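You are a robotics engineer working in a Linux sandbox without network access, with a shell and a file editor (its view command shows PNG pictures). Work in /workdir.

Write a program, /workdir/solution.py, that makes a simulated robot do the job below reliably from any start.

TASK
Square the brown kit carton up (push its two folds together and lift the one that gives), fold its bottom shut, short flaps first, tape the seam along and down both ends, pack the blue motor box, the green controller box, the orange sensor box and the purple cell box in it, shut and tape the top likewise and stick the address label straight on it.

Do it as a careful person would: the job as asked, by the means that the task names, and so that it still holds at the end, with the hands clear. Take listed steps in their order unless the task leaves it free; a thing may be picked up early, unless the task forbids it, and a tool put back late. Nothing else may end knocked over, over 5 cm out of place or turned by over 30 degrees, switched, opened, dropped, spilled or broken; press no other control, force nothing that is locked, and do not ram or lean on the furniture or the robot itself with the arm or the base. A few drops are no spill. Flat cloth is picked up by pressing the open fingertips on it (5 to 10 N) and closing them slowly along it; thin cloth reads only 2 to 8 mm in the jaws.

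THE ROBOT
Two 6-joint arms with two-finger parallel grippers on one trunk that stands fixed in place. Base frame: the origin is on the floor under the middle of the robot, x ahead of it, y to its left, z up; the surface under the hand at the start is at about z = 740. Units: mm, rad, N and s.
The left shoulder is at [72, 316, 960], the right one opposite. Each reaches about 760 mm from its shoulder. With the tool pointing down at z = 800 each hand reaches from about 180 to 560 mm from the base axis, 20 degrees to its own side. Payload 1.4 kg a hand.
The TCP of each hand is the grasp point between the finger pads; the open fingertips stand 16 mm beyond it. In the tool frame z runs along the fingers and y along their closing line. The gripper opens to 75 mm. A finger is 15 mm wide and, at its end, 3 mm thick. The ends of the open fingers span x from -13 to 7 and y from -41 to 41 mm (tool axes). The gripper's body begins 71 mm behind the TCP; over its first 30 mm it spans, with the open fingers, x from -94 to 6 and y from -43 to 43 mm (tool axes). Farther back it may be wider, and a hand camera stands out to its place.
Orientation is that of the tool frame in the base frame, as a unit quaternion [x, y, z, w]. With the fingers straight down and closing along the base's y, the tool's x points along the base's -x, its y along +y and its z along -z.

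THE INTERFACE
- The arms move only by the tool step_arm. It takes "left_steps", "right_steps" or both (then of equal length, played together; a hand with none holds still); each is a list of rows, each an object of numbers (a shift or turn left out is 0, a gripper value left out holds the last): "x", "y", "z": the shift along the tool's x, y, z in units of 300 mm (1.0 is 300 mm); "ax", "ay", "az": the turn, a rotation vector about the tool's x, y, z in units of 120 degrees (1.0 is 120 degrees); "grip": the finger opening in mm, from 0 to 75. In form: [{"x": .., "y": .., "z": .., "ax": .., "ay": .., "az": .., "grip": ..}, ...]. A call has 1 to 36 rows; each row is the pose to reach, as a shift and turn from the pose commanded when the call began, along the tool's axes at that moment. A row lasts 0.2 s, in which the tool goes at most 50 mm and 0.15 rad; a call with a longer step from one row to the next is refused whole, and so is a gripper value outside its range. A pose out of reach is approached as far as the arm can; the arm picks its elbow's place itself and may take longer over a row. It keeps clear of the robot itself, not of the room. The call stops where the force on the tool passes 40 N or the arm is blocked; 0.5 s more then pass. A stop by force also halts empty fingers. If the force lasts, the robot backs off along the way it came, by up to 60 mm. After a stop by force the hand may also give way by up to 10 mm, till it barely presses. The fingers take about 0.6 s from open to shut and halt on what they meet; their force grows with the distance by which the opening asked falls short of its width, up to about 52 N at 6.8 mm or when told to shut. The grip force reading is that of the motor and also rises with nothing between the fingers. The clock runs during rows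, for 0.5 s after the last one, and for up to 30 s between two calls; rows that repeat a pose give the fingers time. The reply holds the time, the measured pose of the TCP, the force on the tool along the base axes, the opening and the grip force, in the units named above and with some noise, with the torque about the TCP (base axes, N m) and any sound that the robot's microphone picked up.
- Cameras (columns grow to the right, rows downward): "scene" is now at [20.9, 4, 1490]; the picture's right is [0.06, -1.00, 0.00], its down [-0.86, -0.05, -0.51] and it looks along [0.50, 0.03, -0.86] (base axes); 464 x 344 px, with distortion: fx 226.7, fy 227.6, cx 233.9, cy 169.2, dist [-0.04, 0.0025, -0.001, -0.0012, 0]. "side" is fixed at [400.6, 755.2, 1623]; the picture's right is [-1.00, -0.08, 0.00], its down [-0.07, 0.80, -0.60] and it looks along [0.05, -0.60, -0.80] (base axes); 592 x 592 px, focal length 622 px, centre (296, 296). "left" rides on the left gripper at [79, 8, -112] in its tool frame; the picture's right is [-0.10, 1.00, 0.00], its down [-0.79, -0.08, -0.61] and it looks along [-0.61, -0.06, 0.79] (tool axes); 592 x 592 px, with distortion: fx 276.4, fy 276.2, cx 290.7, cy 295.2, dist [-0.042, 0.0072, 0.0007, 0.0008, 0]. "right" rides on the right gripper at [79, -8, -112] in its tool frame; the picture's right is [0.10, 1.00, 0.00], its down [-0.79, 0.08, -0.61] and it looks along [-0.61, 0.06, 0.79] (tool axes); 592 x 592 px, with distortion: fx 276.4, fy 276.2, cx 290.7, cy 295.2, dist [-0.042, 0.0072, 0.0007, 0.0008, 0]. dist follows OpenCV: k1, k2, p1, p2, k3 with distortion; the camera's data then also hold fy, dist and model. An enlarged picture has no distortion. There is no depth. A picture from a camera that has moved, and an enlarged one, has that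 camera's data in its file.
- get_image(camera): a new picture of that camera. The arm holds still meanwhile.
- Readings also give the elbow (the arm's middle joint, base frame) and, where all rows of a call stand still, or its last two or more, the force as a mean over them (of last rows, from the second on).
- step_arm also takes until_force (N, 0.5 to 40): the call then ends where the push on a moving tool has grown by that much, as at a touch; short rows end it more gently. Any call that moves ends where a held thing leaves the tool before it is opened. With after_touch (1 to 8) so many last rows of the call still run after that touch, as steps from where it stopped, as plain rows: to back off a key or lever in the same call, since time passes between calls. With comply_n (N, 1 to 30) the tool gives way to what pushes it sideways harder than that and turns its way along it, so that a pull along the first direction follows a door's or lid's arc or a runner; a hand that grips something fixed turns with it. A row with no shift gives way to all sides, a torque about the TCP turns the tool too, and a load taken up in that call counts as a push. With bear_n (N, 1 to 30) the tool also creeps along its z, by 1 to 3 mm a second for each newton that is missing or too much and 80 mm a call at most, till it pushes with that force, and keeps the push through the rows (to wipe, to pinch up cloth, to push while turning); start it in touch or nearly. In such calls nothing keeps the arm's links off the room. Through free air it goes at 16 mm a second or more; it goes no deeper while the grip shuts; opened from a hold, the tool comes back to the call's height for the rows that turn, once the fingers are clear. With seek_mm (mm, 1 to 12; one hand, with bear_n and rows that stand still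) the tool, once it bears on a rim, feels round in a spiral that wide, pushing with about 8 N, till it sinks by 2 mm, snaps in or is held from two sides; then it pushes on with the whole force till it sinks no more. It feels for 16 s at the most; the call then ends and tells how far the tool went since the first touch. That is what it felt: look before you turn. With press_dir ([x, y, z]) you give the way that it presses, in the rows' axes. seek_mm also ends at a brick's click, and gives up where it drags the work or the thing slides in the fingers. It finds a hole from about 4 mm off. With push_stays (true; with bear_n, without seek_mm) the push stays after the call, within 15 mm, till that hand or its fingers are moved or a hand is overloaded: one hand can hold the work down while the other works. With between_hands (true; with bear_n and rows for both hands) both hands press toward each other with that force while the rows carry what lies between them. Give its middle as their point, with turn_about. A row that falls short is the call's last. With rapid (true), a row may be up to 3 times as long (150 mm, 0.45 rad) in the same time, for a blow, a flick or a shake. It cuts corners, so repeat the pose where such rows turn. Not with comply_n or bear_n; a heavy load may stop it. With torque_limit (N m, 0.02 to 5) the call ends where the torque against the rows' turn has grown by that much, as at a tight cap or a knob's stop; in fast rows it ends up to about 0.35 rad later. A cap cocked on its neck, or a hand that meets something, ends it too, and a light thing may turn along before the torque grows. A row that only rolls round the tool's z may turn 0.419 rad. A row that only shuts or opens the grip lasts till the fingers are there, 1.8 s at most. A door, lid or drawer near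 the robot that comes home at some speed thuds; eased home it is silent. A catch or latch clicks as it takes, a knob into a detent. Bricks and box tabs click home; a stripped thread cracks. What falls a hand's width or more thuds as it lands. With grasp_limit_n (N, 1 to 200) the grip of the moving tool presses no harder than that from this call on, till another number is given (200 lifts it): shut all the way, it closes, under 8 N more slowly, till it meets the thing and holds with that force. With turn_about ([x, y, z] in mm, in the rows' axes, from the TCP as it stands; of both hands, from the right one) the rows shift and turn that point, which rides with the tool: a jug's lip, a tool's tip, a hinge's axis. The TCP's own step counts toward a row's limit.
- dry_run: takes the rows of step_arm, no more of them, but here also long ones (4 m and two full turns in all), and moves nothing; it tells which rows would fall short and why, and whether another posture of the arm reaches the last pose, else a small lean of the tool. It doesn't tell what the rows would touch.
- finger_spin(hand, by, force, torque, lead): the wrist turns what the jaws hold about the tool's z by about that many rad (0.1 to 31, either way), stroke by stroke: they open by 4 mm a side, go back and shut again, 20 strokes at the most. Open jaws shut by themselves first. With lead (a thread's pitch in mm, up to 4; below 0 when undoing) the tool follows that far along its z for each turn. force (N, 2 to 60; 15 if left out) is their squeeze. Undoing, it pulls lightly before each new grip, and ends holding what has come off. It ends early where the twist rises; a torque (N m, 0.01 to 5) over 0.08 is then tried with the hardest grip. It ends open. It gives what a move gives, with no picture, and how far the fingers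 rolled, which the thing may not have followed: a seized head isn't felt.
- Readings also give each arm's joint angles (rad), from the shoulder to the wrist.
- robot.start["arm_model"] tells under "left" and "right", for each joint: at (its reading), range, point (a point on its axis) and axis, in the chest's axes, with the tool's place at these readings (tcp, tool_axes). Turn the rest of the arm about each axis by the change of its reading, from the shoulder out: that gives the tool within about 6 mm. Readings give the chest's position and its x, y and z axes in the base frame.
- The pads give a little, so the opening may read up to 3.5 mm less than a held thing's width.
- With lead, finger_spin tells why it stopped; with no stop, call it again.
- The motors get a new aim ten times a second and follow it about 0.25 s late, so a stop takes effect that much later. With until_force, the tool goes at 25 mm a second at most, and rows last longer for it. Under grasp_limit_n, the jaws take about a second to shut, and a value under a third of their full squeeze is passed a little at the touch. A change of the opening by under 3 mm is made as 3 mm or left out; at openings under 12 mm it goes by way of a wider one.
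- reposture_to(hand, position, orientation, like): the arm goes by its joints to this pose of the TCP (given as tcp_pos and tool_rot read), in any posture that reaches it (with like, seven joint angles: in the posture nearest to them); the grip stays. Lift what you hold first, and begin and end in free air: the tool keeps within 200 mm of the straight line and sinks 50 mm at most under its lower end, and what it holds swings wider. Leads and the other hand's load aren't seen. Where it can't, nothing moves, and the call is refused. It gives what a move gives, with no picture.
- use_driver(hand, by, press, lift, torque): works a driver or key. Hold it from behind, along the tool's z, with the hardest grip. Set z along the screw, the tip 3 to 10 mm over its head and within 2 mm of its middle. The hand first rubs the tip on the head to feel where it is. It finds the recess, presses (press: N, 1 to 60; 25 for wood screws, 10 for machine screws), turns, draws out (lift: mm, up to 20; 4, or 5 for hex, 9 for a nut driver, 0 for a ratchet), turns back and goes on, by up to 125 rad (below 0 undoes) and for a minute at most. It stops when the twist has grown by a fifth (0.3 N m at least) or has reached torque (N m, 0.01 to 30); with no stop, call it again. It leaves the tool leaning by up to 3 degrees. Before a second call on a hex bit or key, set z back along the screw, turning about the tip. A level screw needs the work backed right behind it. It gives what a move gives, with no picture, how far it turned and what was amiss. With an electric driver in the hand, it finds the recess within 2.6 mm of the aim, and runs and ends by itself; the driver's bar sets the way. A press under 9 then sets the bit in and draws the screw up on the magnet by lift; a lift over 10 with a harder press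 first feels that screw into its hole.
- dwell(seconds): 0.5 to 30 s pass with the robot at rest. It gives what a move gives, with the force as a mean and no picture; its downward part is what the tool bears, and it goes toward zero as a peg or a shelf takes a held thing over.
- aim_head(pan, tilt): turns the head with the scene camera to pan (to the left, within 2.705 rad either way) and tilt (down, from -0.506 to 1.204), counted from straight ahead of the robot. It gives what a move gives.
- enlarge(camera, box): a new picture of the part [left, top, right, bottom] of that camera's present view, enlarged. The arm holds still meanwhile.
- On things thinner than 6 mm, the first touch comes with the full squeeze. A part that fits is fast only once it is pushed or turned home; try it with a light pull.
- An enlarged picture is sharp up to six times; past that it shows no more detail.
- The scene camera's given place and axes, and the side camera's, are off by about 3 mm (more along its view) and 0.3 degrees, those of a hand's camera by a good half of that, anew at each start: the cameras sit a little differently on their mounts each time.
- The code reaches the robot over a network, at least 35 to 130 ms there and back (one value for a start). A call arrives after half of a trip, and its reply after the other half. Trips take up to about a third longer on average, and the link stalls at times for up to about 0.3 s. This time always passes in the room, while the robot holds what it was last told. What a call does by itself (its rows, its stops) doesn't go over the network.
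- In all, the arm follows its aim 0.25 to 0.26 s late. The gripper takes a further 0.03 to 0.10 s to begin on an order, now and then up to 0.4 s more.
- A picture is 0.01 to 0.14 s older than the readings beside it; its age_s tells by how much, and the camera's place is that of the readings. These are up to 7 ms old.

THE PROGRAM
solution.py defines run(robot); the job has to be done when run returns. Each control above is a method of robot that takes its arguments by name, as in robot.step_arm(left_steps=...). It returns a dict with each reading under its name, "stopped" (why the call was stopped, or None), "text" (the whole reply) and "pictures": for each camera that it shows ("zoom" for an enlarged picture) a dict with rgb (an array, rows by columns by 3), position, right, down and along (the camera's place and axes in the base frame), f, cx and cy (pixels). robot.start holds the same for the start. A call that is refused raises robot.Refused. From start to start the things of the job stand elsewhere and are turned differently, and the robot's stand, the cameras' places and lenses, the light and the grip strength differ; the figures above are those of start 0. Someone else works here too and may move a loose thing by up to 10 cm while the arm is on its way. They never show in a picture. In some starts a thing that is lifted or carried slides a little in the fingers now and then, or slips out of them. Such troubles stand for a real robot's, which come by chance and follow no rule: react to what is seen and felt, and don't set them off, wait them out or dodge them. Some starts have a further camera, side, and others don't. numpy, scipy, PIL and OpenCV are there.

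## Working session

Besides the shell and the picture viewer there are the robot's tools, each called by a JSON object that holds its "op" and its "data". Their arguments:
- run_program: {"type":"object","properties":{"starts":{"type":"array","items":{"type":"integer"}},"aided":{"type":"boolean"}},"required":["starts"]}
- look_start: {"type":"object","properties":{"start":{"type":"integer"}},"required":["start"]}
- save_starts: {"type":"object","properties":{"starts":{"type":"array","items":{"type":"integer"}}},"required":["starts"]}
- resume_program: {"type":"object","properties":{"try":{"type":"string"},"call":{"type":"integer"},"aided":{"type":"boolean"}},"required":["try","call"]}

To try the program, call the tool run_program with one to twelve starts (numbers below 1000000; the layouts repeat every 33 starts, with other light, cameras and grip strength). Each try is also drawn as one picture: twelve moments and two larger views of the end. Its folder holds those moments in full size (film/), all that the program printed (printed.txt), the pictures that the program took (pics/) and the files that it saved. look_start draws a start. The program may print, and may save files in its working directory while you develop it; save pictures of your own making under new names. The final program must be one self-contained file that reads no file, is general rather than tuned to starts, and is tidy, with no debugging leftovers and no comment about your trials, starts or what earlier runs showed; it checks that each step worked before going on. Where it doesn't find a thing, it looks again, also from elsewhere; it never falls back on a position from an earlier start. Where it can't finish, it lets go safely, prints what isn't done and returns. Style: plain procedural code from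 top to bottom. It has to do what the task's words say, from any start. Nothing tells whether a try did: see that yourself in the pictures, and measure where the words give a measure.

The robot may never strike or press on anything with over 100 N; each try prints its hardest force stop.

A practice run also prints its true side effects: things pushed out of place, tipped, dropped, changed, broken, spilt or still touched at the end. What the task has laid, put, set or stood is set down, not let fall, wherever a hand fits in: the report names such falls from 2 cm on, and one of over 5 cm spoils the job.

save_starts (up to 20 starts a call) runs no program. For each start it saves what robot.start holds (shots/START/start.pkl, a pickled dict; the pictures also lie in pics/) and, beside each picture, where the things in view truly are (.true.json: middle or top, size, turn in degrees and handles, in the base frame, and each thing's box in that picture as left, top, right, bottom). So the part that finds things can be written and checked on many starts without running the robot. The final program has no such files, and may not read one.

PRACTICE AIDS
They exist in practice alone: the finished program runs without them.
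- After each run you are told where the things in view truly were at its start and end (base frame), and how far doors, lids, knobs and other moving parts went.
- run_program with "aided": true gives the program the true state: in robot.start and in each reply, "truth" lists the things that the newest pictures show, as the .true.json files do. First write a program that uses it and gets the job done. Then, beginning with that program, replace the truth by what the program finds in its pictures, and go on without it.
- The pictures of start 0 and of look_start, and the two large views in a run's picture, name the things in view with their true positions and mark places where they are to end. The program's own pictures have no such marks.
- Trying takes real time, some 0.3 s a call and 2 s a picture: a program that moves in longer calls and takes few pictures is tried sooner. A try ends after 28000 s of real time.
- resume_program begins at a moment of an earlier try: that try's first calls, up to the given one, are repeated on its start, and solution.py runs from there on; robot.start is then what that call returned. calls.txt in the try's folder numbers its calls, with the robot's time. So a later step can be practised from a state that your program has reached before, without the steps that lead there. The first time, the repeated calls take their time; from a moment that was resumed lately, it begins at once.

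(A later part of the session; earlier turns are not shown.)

```bash
cd /workdir; ls; wc -l src/*.py; cat src/base.py
```

```text
a1.py
a10.py
a11.py
a12.py
a13.py
a14.py
a15.py
a16.py
a17.py
a18.py
a19.py
a2.py
a20.py
a21.py
a22.py
a23.py
a24.py
a25.py
a3.py
a4.py
a5.py
a6.py
a7.py
a8.py
a9.py
b1.py
b2.py
b3.py
b4.py
b5.py
b6.py
b7.py
b8.py
c1.py
c2.py
c3.py
c4.py
dry.py
exp
lay.py
lib.py
mk.py
pics
runs
sheet.py
shots
solution.py
src
start0
tab.py
tm.py
v
  312 src/base.py
  122 src/cal.py
  135 src/carton.py
   94 src/clear.py
  145 src/dev.py
  148 src/flaps.py
  108 src/pack.py
  219 src/see.py
   96 src/square.py
  206 src/tape.py
  195 src/things.py
  146 src/turn.py
 1926 total
import itertools
import math
import numpy as np
import cv2
from scipy.spatial.transform import Rotation

HANDS = ("left", "right")
SIDE = {"left": 1.0, "right": -1.0}
TABLE = 740.0
X, Y, Z = np.eye(3)
S = {}


class Trouble(Exception):
    """A step that cannot be finished."""


# ---------------------------------------------------------------- geometry

def vec(*a):
    return np.array(a, float)


def unit(v):
    v = np.asarray(v, float)
    return v / np.linalg.norm(v)


def spin(w):
    """The rotation by a rotation vector in rad."""
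    return cv2.Rodrigues(np.asarray(w, float))[0]


def rot(axis, deg):
    return spin(unit(axis) * math.radians(deg))


def rotvec(R):
    return Rotation.from_matrix(R).as_rotvec()


def pose(p, R=np.eye(3)):
    T = np.eye(4)
    T[:3, :3] = R
    T[:3, 3] = p
    return T


def inv(T):
    return pose(-T[:3, :3].T @ T[:3, 3], T[:3, :3].T)


def at(T, p):
    return np.asarray(p, float) @ T[:3, :3].T + T[:3, 3]


def nudge(x):
    """A small change of pose from three shifts in mm and three turns in degrees."""
    return pose(x[:3], spin(np.radians(x[3:6])))


def shifted(T, d):
    return pose(T[:3, 3] + np.asarray(d, float), T[:3, :3])


def turned(T, point, axis, deg):
    R = rot(axis, deg)
    return pose(point + R @ (T[:3, 3] - point), R @ T[:3, :3])


def tool_axes(z, x):
    """Tool orientation with the fingers along z and the hand camera toward x."""
    z = unit(z)
    y = unit(np.cross(z, x))
    return np.column_stack([np.cross(y, z), y, z])


def blend(A, B, t):
    w = rotvec(A[:3, :3].T @ B[:3, :3])
    return pose(A[:3, 3] + t * (B[:3, 3] - A[:3, 3]), A[:3, :3] @ spin(w * t))


def gap(A, B):
    return np.linalg.norm(A[:3, 3] - B[:3, 3]), np.linalg.norm(rotvec(A[:3, :3].T @ B[:3, :3]))


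# ---------------------------------------------------------------- kinematics

LOW = vec(-2.583, -1.536, 0.035, -1.536, 0.035, -2.059)
HIGH = vec(3.019, 2.059, 3.054, 1.536, 3.107, 2.059)
WRIST = vec(-44.0, 0.0, -166.3)
UPPER, FORE, FORE_BEND, NECK = 264.0, math.hypot(60, 245), math.atan2(60, 245), 74.0
TIP = vec(-3.0, 0.0, 16.0)
STIFF = vec(80, 80, 80, 10, 11, 10)
FLEX = np.radians([0.06, 0.06, 0.06, 0.5, 0.5, 0.5])
WIND_UP = 128.0
STAND = [(pose([-30, 0, 1100]), vec(32, 32, 400), 32), (pose([0, 0, 870]), vec(150, 420, 20))]


def chain(hand, q):
    """Points and axes of the six joints, and the tool pose, for joint angles q."""
    s = SIDE[hand]
    points = np.array([[60, 0, 919], [80, 0, 960], [80, 0, 1224], [20, 0, 1469], [20, 0, 1543], [20, 0, 1543.0]])
    points[:, 1] = 300 * s
    axes = np.array([-s * Z, Y, Y, Y, -s * X, Y])
    T = pose([64, 133.7 * s, 1543], np.column_stack([X, s * Z, -s * Y]))
    for i in range(5, -1, -1):
        R = spin(axes[i] * q[i])
        points[i + 1:] = (points[i + 1:] - points[i]) @ R.T + points[i]
        axes[i + 1:] = axes[i + 1:] @ R.T
        T = pose(R @ (T[:3, 3] - points[i]) + points[i], R @ T[:3, :3])
    return points, axes, T


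def joints_for(hand, T):
    """Joint angles for a tool pose and their least distance from a limit in rad (below 0: out of reach)."""
    s = SIDE[hand]
    w = at(T, WRIST) - vec(60, 300 * s, 960)
    swing = math.atan2(w[1], w[0])
    c, n = math.cos(swing), math.sin(swing)
    R = np.array([[c, n, 0], [-n, c, 0], [0, 0, 1]]) @ T[:3, :3]
    z = R[:, 2]
    q5 = math.acos(max(-1, min(1, -s * z[1])))
    pitch = math.atan2(z[0], z[2])
    if pitch < -1.0:
        pitch += 2 * math.pi
    out = math.hypot(w[0], w[1]) - 20 - NECK * math.sin(pitch)
    up = w[2] - NECK * math.cos(pitch)
    d = math.hypot(out, up)
    bend = math.acos(max(-1, min(1, (d * d - UPPER ** 2 - FORE ** 2) / (2 * UPPER * FORE))))
    q2 = math.atan2(out, up) - math.atan2(FORE * math.sin(bend), UPPER + FORE * math.cos(bend))
    q3 = bend + FORE_BEND
    ref = vec(math.cos(pitch), 0, -math.sin(pitch))
    q6 = math.atan2(-s * np.cross(ref, R[:, 0]) @ z, ref @ R[:, 0])
    q = vec(-s * swing, q2, q3, pitch - q2 - q3, q5, q6)
    margin = min((q - LOW).min(), (HIGH - q).min(), (UPPER + FORE - d) / 150)
    return q, margin


def weight_torque(hand, q):
    """What the arm's own weight does to each joint, in N m."""
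    points, axes, T = chain(hand, q)
    centres = np.vstack([points[1], (points[1:4] + points[2:5]) / 2, points[4], at(T, [-27, 0, -101])])
    weights = vec(0, 13.7, 9.8, 4.4, 3.9, 7.2)
    total = np.cumsum(weights[::-1])[::-1]
    levers = np.cumsum((centres * weights[:, None])[::-1], 0)[::-1] - total[:, None] * points
    return (axes[:, 1] * levers[:, 0] - axes[:, 0] * levers[:, 1]) / 1000


def true_pose(hand, q, error=None):
    """Where the tool truly is at motor angles q; error holds the joints' zero errors and the arm's base error."""
    error = S["error"][hand] if error is None else error
    base = pose([60, 300 * SIDE[hand], 920])
    T = chain(hand, q + np.radians(error[:6]) + FLEX * weight_torque(hand, q))[2]
    return base @ nudge(error[6:12]) @ inv(base) @ T


def motor_joints(hand, T):
    """Motor angles that put the tool truly at T, and their least distance from a limit."""
    error = S["error"][hand]
    base = pose([60, 300 * SIDE[hand], 920])
    q, margin = joints_for(hand, base @ inv(nudge(error[6:12])) @ inv(base) @ T)
    q = q - np.radians(error[:6]) - FLEX * weight_torque(hand, q)
    straight = 1 - math.cos(max(0.0, q[2] - FORE_BEND) / 2)
    return q, min(margin, (q - LOW).min(), (HIGH - q).min(), straight * 3.4)


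def reach_margin(hand, poses):
    return min(motor_joints(hand, T)[1] for T in poses)


def tip_pose(point, R, tip=TIP):
    return pose(np.asarray(point, float) - R @ tip, R)


def give(hand, q, push, point):
    """How far each joint has to be wound up for the tool to exert push (N) at one of its points."""
    points, axes, T = chain(hand, q)
    return (axes * np.cross(at(T, point) - points, np.asarray(push, float))).sum(1) / 1000 * (1 / STIFF + FLEX)


def pressing(hand, T, push, point=TIP):
    """The pose to command so that the soft arm rests at T while it exerts push (N) at a point of the tool,
    or as much of it as the arm allows without taking itself for blocked."""
    q = motor_joints(hand, T)[0]
    wound = give(hand, q, push, point)
    aim = true_pose(hand, q + wound)
    far = np.linalg.norm(aim[:3, 3] - T[:3, 3])
    return aim if far < WIND_UP else true_pose(hand, q + wound * WIND_UP / far)


def carrying(hand, q):
    """Motor angles that make up for the weight of what the hand holds."""
    weight, point = S["load"].get(hand, (0.0, TIP))
    return q + give(hand, q, weight * Z, point) if weight else q


# ---------------------------------------------------------------- moving

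def begin(robot):
    S["robot"] = robot
    S["reply"] = robot.start
    S["error"] = {h: np.zeros(12) for h in HANDS}
    S["load"], S["held"], S["places"], S["flaps"] = {}, {}, {}, {}
    S["heard"], S["stopped"] = "", set()
    S["things"] = {"table": [(pose([600, 0, TABLE - 50]), vec(450, 900, 50))], "stand": STAND}
    S["sent"] = {h: read_pose(h) for h in HANDS}
    S["aim"] = {h: where(h) for h in HANDS}


def read_pose(hand):
    r = S["reply"]
    return pose(r[hand + "_tcp_pos"], Rotation.from_quat(r[hand + "_tool_rot"]).as_matrix())


def under_load(hand, q):
    """Motor angles q with the give of the links under what the hand is pressing on."""
    return q - FLEX * STIFF * (joints_for(hand, S["sent"][hand])[0] - q)


def where(hand):
    return true_pose(hand, under_load(hand, joints_for(hand, read_pose(hand))[0]))


def force(hand):
    return np.array(S["reply"][hand + "_wrist_force"], float)


def width(hand):
    return S["reply"][hand + "_width"]


def call(name, **args):
    r = getattr(S["robot"], name)(**args)
    if "left_tcp_pos" in r:
        S["reply"] = r
    S["heard"] += "".join(line for line in r["text"].split("\n") if line.startswith("heard"))
    return r


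def row_for(start, T, grip):
    D = inv(start) @ T
    row = dict(zip(("x", "y", "z"), map(float, D[:3, 3] / 300)))
    row.update(zip(("ax", "ay", "az"), map(float, rotvec(D[:3, :3]) / math.radians(120))))
    if grip is not None:
        row["grip"] = float(grip)
    return row


def move(paths, speed=200.0, turn=0.68, grips=None, hold=0, **options):
    """Takes the hands through their lists of poses together; tells why it stopped early, or None."""
    paths = {h: ([p] if isinstance(p, np.ndarray) and p.ndim == 2 else list(p)) for h, p in paths.items()}
    grips = grips or {}
    for h in grips:
        paths.setdefault(h, [S["aim"][h]])
    last = {h: S["aim"][h] for h in paths}
    aims = []
    for k in range(max(len(p) for p in paths.values())):
        goal = {h: p[min(k, len(p) - 1)] for h, p in paths.items()}
        gaps = [gap(last[h], goal[h]) for h in paths]
        n = max(1, math.ceil(max(max(d / speed, a / turn) for d, a in gaps) / 0.2 - 1e-6))
        aims += [{h: blend(last[h], goal[h], (i + 1) / n) for h in paths} for i in range(n)]
        last = goal
    aims += [last] * hold
    if speed > 225 or turn > 0.7:
        options["rapid"] = True
    rows = []
    for aim in aims:
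        solved = {h: motor_joints(h, T) for h, T in aim.items()}
        for h, (q, margin) in solved.items():
            if margin < 0:
                raise Trouble(f"the {h} hand can't reach {aim[h][:3, 3].round()} with joints {np.degrees(q).round()}")
        rows.append({h: chain(h, carrying(h, q))[2] for h, (q, margin) in solved.items()})
    first = 0
    while first < len(rows):
        end = first + 1
        while end < min(len(rows), first + 36) and all(gap(S["sent"][h], T)[1] < 2.0 for h, T in rows[end].items()):
            end += 1
        steps = {h + "_steps": [row_for(S["sent"][h], row[h], grips.get(h)) for row in rows[first:end]] for h in paths}
        reply = call("step_arm", **steps, **options)
        if reply["stopped"] or "as far as the arm can" in reply["text"]:
            S["stopped"] = set(HANDS)
            for h in paths:
                S["sent"][h] = read_pose(h)
                S["aim"][h] = where(h)
            return reply["stopped"] or "out of reach"
        S["sent"].update(rows[end - 1])
        S["aim"].update(aims[end - 1])
        first = end
    return None


def start_afresh(hand):
    """After a stop the commanded pose is known only roughly; an absolute move on the spot makes it known again."""
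    r, T = S["reply"], read_pose(hand)
    try:
        call("reposture_to", hand=hand, position=r[hand + "_tcp_pos"], orientation=r[hand + "_tool_rot"], like=r[hand + "_joint angles"])
    except S["robot"].Refused:
        return
    S["sent"][hand] = T
    S["aim"][hand] = where(hand)
    S["stopped"].discard(hand)


def settle(goals, within=1.5, tries=2):
    """Makes up for the joints' friction till the fingertips are at their goals."""
    for _ in range(tries):
        off = {h: at(T, TIP) - at(where(h), TIP) for h, T in goals.items()}
        paths = {h: shifted(S["aim"][h], d * min(1.0, 8 / np.linalg.norm(d))) for h, d in off.items() if np.linalg.norm(d) > within}
        if not paths:
            return
        move(paths)
```

```bash
cd /workdir; cat src/flaps.py src/tape.py
```

```text
# ---------------------------------------------------------------- folding flaps

def mouth(stance, x):
    """The middle of the carton's upper opening, the way along its seam (to the right or ahead) and the way across it."""
    return at(carton_pose(stance, x), [0, 0, 0]) + HIGH_WALL / 2 * Z, *heading(x[2])


def from_side(hand, u, lean, ahead):
    """Fingers pointing down, inward from the hand's own side and a little ahead, with the camera outward."""
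    inward = SIDE[hand] * u
    return rot(u, ahead) @ tool_axes(math.sin(math.radians(lean)) * inward - math.cos(math.radians(lean)) * Z, -inward)


def on_flap(hinge, inward, angle, R, radius=None):
    """A fingertip on the outside of a flap that is folded in by an angle: the tool's pose, and the ways into and along the flap."""
    a = math.radians(angle)
    along, into = math.cos(a) * Z + math.sin(a) * inward, math.cos(a) * inward - math.sin(a) * Z
    radius = radius or np.interp(angle, (-45, 0, 35, 60, 90), (75, 57, 62, 60, 54))
    return tip_pose(hinge + radius * along - np.interp(angle, (110, 165), (4, 11)) * into, R), np.array([into, along])


def on_short_flaps(o, u, w, angle):
    return {h: on_flap(o - SIDE[h] * (LONG + CARD) / 2 * u - CARD * Z + 12 * w, SIDE[h] * u, angle,
                       from_side(h, u, np.interp(angle, (110, 165), (30, 11)), 12)) for h in HANDS}


def on_long_flaps(o, u, w, angle):
    R = {"left": rot(Z, 25) @ from_side("left", -w, 55, 0), "right": from_side("right", -w, 50, 0)}
    return {h: on_flap(o - 10 * u + SIDE[h] * (SHORT + CARD) / 2 * w, -SIDE[h] * w, angle, R[h]) for h in HANDS}


def pushing(step, push=0.0, up=0.0):
    return {h: pressing(h, shifted(T, up * Z), push * ways[0]) for h, (T, ways) in step.items()}


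def shortfall(hand, T, tip, ways):
    """How far a point of the tool lags behind its place along some ways, in mm and as the pushes in N that would make up for it."""
    lag = ways @ (at(T, tip) - at(where(hand), tip))
    softness = np.array([ways @ (at(pressing(hand, T, way, tip), tip) - at(T, tip)) for way in ways])
    return lag, np.linalg.solve(softness.T, lag)


def fold(step, angles, push):
    """Both hands fold their flaps in, equally hard and as hard as the creases turn out to need; gives that push, or None if they stick."""
    slip = dict.fromkeys(HANDS, 0.5)
    for angle in angles:
        share = min(1.0, angle / 15)
        for _ in range(4):
            if move({h: pressing(h, T, vec(share * push, share * slip[h]) @ ways) for h, (T, ways) in step(angle).items()}, speed=110):
                return None
            lags = {h: shortfall(h, T, TIP, ways) for h, (T, ways) in step(angle).items()}
            if DEV.get('film')==2: snap('s','side',vec(420,0,900),420)
            tell('%d %.1f '%(angle,push)+str({h[0]:(lags[h][0].round().tolist(),round(float(slip[h]),1)) for h in HANDS}))
            if share < 1:
                break
            if push == 13 and sum(lag[0] for lag, _ in lags.values()) > 22:
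                return None
            push = float(np.clip(push + 0.4 * sum(need[0] for _, need in lags.values()), 3, 13))
            slip = {h: np.clip(slip[h] + 0.6 * lags[h][1][1], -2, 3) for h in HANDS}
            if max(lag.max() for lag, _ in lags.values()) < (8 if angle < 80 else 12):
                break
    return push


def back_off(hands=HANDS):
    """Takes the hands off whatever they press on, back along the fingers and up."""
    now = {h: where(h) for h in hands}
    move(now, speed=120)
    for h, T in now.items():
        away = [shifted(T, d) for d in (45 * Z - 35 * T[:3, 2], 25 * Z - 25 * T[:3, 2], 30 * Z, -30 * T[:3, 2], 0 * Z)]
        now[h] = easiest(away, lambda T: reach_margin(h, [T]), 0.02)[1]
    move(now, speed=120)


def short_flaps_ease(stance, x):
    steps = [(on_short_flaps(*mouth(stance, x), angle), *how) for angle, *how in ((-35, 0, 50), (-35, 0, 0), (20, 7, 0), (86, 7, 0), (150, 6, 0), (60, 0, 70))]
    return ease_of(by_hand([pushing(step, 0, up) for step, _, up in steps]), 40, pressed=by_hand([pushing(*step) for step in steps]))


def fold_short_flaps(end, seconds):
    """Folds both short flaps well past level and holds them there, so that they spring back to level. Tells whether they went in."""
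    stance = S["carton"][0]
    bring_carton(lambda x: short_flaps_ease(stance, x), (410, 390, 430, 370, 450), (-90, -80, -100, -110))
    frame = mouth(*S["carton"])

    def step(angle):
        return on_short_flaps(*frame, angle)

    travel(pushing(step(-35), 0, 50), grips={h: 40 for h in HANDS})
    if not carton_stayed():
        return False
    together([pushing(step(-35)), pushing(step(-12))], speed=100)
    push = fold(step, (6, 20, 35, 50), 5.5)
    if push:
        move({}, grips={h: 0 for h in HANDS})
        push = fold(step, (68, 86, 105, 125), push)
    if push:
        together([pushing(step(angle), push) for angle in (138, 150)], speed=110); film('deep')
        call("dwell", seconds=seconds)
        together([pushing(step(138)), pushing(step(120)), pushing(step(95)), pushing(step(60), 0, 20), pushing(step(60), 0, 70)], speed=120)
        S["flaps"].update({(wall, end): 92 for wall in SHORT_FLAPS})
    else:
        back_off()
    find_carton(); film('short')
    return bool(push)


def finger_across(o, u, w, beyond, push, up=0.0, along=-45.0):
    """The left fingers lying nearly flat over the left long flap, their tips so far beyond the seam."""
    T = tip_pose(o + along * u - beyond * w + (2 + up) * Z, rot(Z, 25) @ from_side("left", -w, 70, 0), EDGE)
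    return pressing("left", T, -push * Z, EDGE)


def long_flaps_ease(stance, x):
    frame = mouth(stance, x)
    steps = [(on_long_flaps(*frame, angle), *how) for angle, *how in ((-28, 0, 40), (-28, 0, 0), (18, 10, 0), (90, 10, 0))]
    keys, pressed = by_hand([pushing(step, 0, up) for step, _, up in steps]), by_hand([pushing(*step) for step in steps])
    keys["left"].append(finger_across(*frame, -48, 0, 0, 10))
    pressed["left"] += [finger_across(*frame, 20, 24), finger_across(*frame, -48, 24, 0, 10)]
    return ease_of(keys, 70, pressed=pressed)


def fold_long_flaps(end):
    """Folds both long flaps down; the left fingers end across the seam and hold them there. Tells whether that worked."""
    o, u, w = mouth(*S["carton"])

    def step(angle):
        return on_long_flaps(o, u, w, angle)

    together([pushing(step(-28)), pushing(step(-10))], speed=100)
    push = fold(step, (6, 18, 30), 7.8)
    if push:
        S["flaps"].update({(wall, end): 40 for wall in LONG_FLAPS})
        push = fold(step, (43, 58, 74, 90), push)
    aside = on_flap(o + 40 * u - (SHORT + CARD) / 2 * w, w, 90, step(90)["right"][0][:3, :3], 50)[0]
    held = (push and not move({"left": finger_across(o, u, w, -28, push + 4), "right": pressing("right", aside, -(push + 4) * Z)}, speed=80)
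            and not move({"left": [finger_across(o, u, w, -14, push - 1, 9), finger_across(o, u, w, 20, 4, 16), finger_across(o, u, w, 20, 2 * push + 4)]}, speed=80))
    tip = at(where("left"), EDGE) - o; show('both'); print('tip',tip@u,tip@w,tip[2])
    if not held or tip @ w > -7 or tip[2] > 12:
        back_off()
        return False
    T = where("right")
    move({"right": [T, shifted(T, 25 * Z - 25 * w), shifted(T, 70 * Z - 110 * w)]}, speed=150)
    S["flaps"].update({(wall, end): 90 for wall in WALLS})
    carton_is(*S["carton"])
    return True


# ---------------------------------------------------------------- the tape gun

GUN_HOLD = pose([-196, 33.5, -4], tool_axes(vec(0.2, 0, -0.98), X))
GUN_BALLS = np.array([[0, 0, z, 14] for z in (-13, 13)] + [[x, 33.5, 0, 18] for x in (-235, -260, -285)] + [[-32, 14, 0, 28]]
                     + [[-107 + 28 * math.cos(a), 58.5 + 28 * math.sin(a), z, 27] for a in range(6) for z in (-5, 5)], float)
ROLLER, HANDLE = 12.0, 22.0


def gun_ease(ways, hold):
    """How much room the gun, and the hand that holds it so, have at some poses."""
    balls = np.vstack([np.column_stack([at(G, GUN_BALLS[:, :3]), GUN_BALLS[:, 3]]) for G in ways])
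    but = ("gun", "table", "carton")
    return min(distance(balls, blocks_but(but)), ease_of({"right": [G @ hold for G in ways]}, 40, but))


def carry_hold(ways):
    """A hold from above, the other way round than for taping, that the arm can keep through these poses of the gun."""
    holds = [pose([back, 33.5, -4], rot(Y, -lean) @ tool_axes(-Z, -X)) for back, lean in ((-202, 20), (-199, 30), (-208, 10))]
    return easiest(holds, lambda hold: gun_ease(ways, hold), 8)


def gun_way(A, B):
    """Poses of the gun on a low way from one place to another, round the feeder."""
    A, B = (G @ pose(ROLL) for G in (A, B))
    ways = []
    for t, turn, ahead in itertools.product((0.5, 0.2, 0.8), (0.5, 0.2, 0.8), (0, -30, -60)):
        middle = pose(blend(A, B, t)[:3, 3] + ahead * X, blend(A, B, turn)[:3, :3])
        ways.append([shifted(blend(P, Q, k), 24 * Z) @ pose(-ROLL) for P, Q in ((A, middle), (middle, B)) for k in (0, 0.33, 0.67, 1)])
    return easiest(ways, lambda way: carry_hold(way)[0], 8)


def gun_rest():
    """A place for the gun well out of the carton's way, and turned so that the hand can take it the way it tapes."""
    x, y, z = at(S["places"]["gun"], ROLL)
    places = [pose([S["edge"] + ahead, y - aside, z], rot(Z, yaw)) @ pose(-ROLL)
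              for aside in (100, 70, 40, 10, -20, -50) for ahead in (65, 45, 90, 120) for yaw in (60, 48, 72, 84)]

    def ease(G):
        return min(gun_ease([G, shifted(G, 60 * Z)], GUN_HOLD), carry_hold([G])[0])

    roomy = list(itertools.islice((G for G in places if ease(G) > 10), 8)) or [easiest(places, ease)[1]]
    return easiest(roomy, lambda G: gun_way(S["places"]["gun"], G)[0], 6)[1]


def take_gun(hold):
    """Grips the gun's handle; gives the tool's pose in the gun's frame, or None if the gun has been moved or was missed."""
    travel({"right": shifted(S["places"]["gun"] @ hold, 60 * Z)}, grips={"right": 50}, hold=1)
    if look_closely("right", "gun") > 18:
        return None
    T = S["places"]["gun"] @ hold
    move({"right": [shifted(T, 35 * Z), T]}, speed=100)
    settle({"right": T}); show('at gun',['right'])
    if where("right")[2, 3] < T[2, 3] + 8:
        move({}, grips={"right": 0}, grasp_limit_n=200); show('gripped',['right'])
    if not has_gun():
        move({}, grips={"right": 50})
        move({"right": shifted(T, 60 * Z)})
        return None
    hold = inv(S["places"]["gun"]) @ where("right")
    hold[1, 3] = GUN_HOLD[1, 3]
    del S["things"]["gun"]
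    holding("right", inv(hold), GUN_BALLS, 4.4, (-112, 42, -3))
    return hold


def has_gun():
    return abs(width("right") - HANDLE) < 4


def lay_gun(G, hold):
    """Lowers the gun onto the table and lets go of it."""
    if has_gun():
        move({"right": shifted(G @ hold, 1 * Z)}, speed=70)
        settle({"right": G @ hold}, 2.5, 1); show('laid',['right'])
    S["load"], S["held"] = {}, {}
    move({}, grips={"right": 50})
    move({"right": shifted(G @ hold, 60 * Z)})
    it_is("gun", G)


def bring_gun(goal):
    """Carries the gun to a place on the table, just clear of the top."""
    for _ in range(5):
        way = gun_way(S["places"]["gun"], goal)[1]
        hold = take_gun(carry_hold(way)[1])
        if hold is None:
            continue
        move({"right": [G @ hold for G in way]}, speed=130)
        lay_gun(goal, hold)
        if look_closely("right", "gun") < 18:
            return
    raise Trouble("I can't move the tape gun")


def hold_seen(hold):
    """The tool's pose in the gun's frame as the hand's camera shows it; the gun may have slid between the jaws."""
    pic, jaws = picture("right"), where("right") @ pose(0 * Z, rot(X, 90))
    note('inhand', (pic, hold, where('right')))
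    gun, red = inv(jaws) @ where("right") @ inv(hold), hued(pic, 1, 10, 0.1)
    red -= 0.3 * (1 - np.abs(red)) * np.clip(colours(pic)[2] / 60 - 1, 0, 1)
    T, core = match(pic, [jaws], [(at(gun, CORNERS * (64.5, 10, 15.5) + (-234.5, 33.5, 0)), red), (at(gun, disc(ROLL, 36.5, [27.5])), red)])
    print('in hand', table_numbers(inv(jaws) @ T), share_of(red, core))
    return inv(T @ gun) @ where("right") if share_of(red, core) > 0.3 else hold


# ---------------------------------------------------------------- taping

END = HALF[0] + ROLLER
DOWN = -67.0


def gun_on(o, u, w, along, up, lean):
    """The gun's pose with its roller so far toward the robot from the seam's middle and so high, and its handle leaning back."""
    x = -(rot(w, -lean) @ Z)
    return pose(o - along * u + (2 + up) * Z, np.column_stack([x, np.cross(-w, x), -w]))


def sealing_ease(stance, x):
    o, u, w = mouth(stance, x)
    stops = ((-END - 28, -45, 3, 0), (-END, DOWN, 3, 6), (-END, 20, 7, 0), (END + 14, 14, 47, 0), (END, DOWN, 47, -6), (END + 45, -50, 25, 0))
    ways = [gun_on(o, u, w, *stop[:3]) for stop in stops]
    pressed = [pressing("right", G @ GUN_HOLD, -stop[3] * u + 4 * Z, inv(GUN_HOLD)[:3, 3]) for G, stop in zip(ways, stops)]
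    return min(long_flaps_ease(stance, x), gun_ease(ways, GUN_HOLD), 120 * reach_margin("right", pressed))


def tape_seam(hold):
    """Rolls tape up the far end, along the seam and down the near end, and cuts it, while the left fingers hold the carton down."""
    o, u, w = mouth(*S["carton"])
    axes, trim, finger = np.column_stack([-u, -w, Z]), np.zeros(3), where("left")

    def roll(stops, free=(), within=6.0, speed=70):
        """Goes by stops (along, up, lean, push along, push up), and makes up for what the roller lags on the free axes."""
        for _ in range(3):
            tools = [gun_on(o, u, w, *s[:3]) @ hold for s in stops]
            if move({"right": [pressing("right", T, axes @ (trim + (s[3], 0, s[4])), inv(hold)[:3, 3]) for T, s in zip(tools, stops)],
                     "left": [pressing("left", finger, 0.5 * s[3] * u - 24 * Z, EDGE) for s in stops]}, speed=speed, turn=0.5):
                raise Trouble("the tape gun was held up")
            if not has_gun():
                raise Trouble("the tape gun has slipped out of the hand")
            stops = stops[-1:]
            G=where('right')@inv(hold); print(f"[{DEV['n']}] {np.array(stops[0])} at {(G[:3,3]-o-2*Z)@axes} lean {math.degrees(math.atan2(G[:3,0]@u,-G[2,0])):.0f} roll {math.degrees(math.asin(G[2,2])):.0f} trim {trim} F {force('right')@axes} L {(at(where('left'),EDGE)-o-2*Z)@axes} apart {between(*(arm_balls(h,where(h),width(h)) for h in HANDS)):.0f}",[l for l in S['reply']['text'].split('\n') if 'hear' in l])
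            if not free:
                break
            lag, need = shortfall("right", tools[-1], inv(hold)[:3, 3], axes[:, free].T)
            trim[list(free)] = np.clip(trim[list(free)] + 0.7 * need, -2.5, 2.5)
            if np.abs(lag).max() < within:
                break

    travel({"right": shifted(gun_on(o, u, w, -END - 30, -20, 3) @ hold, -60 * w)}, hold=2)
    seen = hold_seen(hold)
    for press in (6, 8, 8):
        S["heard"] = ""
        roll([(-END - 28, -45, 3, 0, 0), (-END - 14, DOWN, 3, 0, 0)], (1, 2), speed=120)
        roll([(-END, DOWN, 3, 0, 0), (-END, DOWN, 3, press, 0)])
        roll([(-END, -18, 3, press, 0.8)], (1, 2), 10)
        if "rip" in S["heard"]:
            break
    roll([(-END, -8, 4, 2, 0.8), (-END + 3, 20, 7, 0.8, 0.8), (-END + 26, 20, 10, 0.8, 0)], (0, 1, 2), 9)
    trim[2] = 0
    roll([(-END + 26, ROLLER, 10, 0.8, -8)], (0, 1), 10)
    roll([(-30, ROLLER, 10, 0.8, -8)], (0, 1), 10); film('mid',o,400)
    finger = finger_across(o, u, w, -48, 0, along=10)
    move({"left": [where("left"), shifted(where("left"), 18 * Z), shifted(finger, 18 * Z), finger]}, speed=120)
    finger = where("left")
    roll([(-30, ROLLER, 10, 0.8, -8)])
    roll([(50, ROLLER, 15, 0.8, -8), (END - 32, ROLLER, 30, 0.8, -7)], (0, 1), 10)
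    roll([(END - 24, ROLLER, 35, 0.5, -2), (END - 14, ROLLER + 6, 40, 0.5, 0), (END + 14, ROLLER + 2, 47, 0.5, 0), (END + 14, -22, 47, 0, -0.5)], (0, 1, 2), 8)
    trim[0] = 0
    roll([(END, -22, 47, 0, 0), (END, -22, 47, -6, 0)])
    roll([(END, DOWN, 47, -6, -0.8)], (1, 2), 10); film('down',o-END*u,400)
    S["heard"] = ""
    for lean in (25, 18, 12):
        roll([(END + 8, DOWN, lean, -4, -0.8)])
        if "snap" in S["heard"]:
            break
    trim[:] = 0
    roll([(END + 8, DOWN, 25, 0, 0), (END + 45, -50, 25, 0, 0), (END + 45, 40, 20, 0, 0)], speed=120); film('off',o,400)


def seal(end):
    """Folds the long flaps and tapes them down. Tells whether it got so far."""
    stance = S["carton"][0]
    for _ in range(4):
        bring_carton(lambda x: sealing_ease(stance, x), (430, 415, 445, 400, 460), (-22, -28, -15))
        travel(pushing(on_long_flaps(*mouth(*S["carton"]), -28), 0, 40), grips={"left": 0, "right": 70})
        if carton_stayed():
            break
    if not fold_long_flaps(end):
        return False
    mark('long%d' % end)
    for _ in range(4):
        hold = take_gun(GUN_HOLD)
        if hold is not None:
            break
    else:
        raise Trouble("I can't take the tape gun")
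    rest = S["places"]["gun"]
    move({"right": shifted(rest @ hold, 70 * Z)}, speed=100)
    tape_seam(hold)
    back_off(["left"])
    travel({"left": PARK["left"], "right": shifted(rest @ hold, 70 * Z)})
    lay_gun(rest, hold)
    find_carton()
    return True
```

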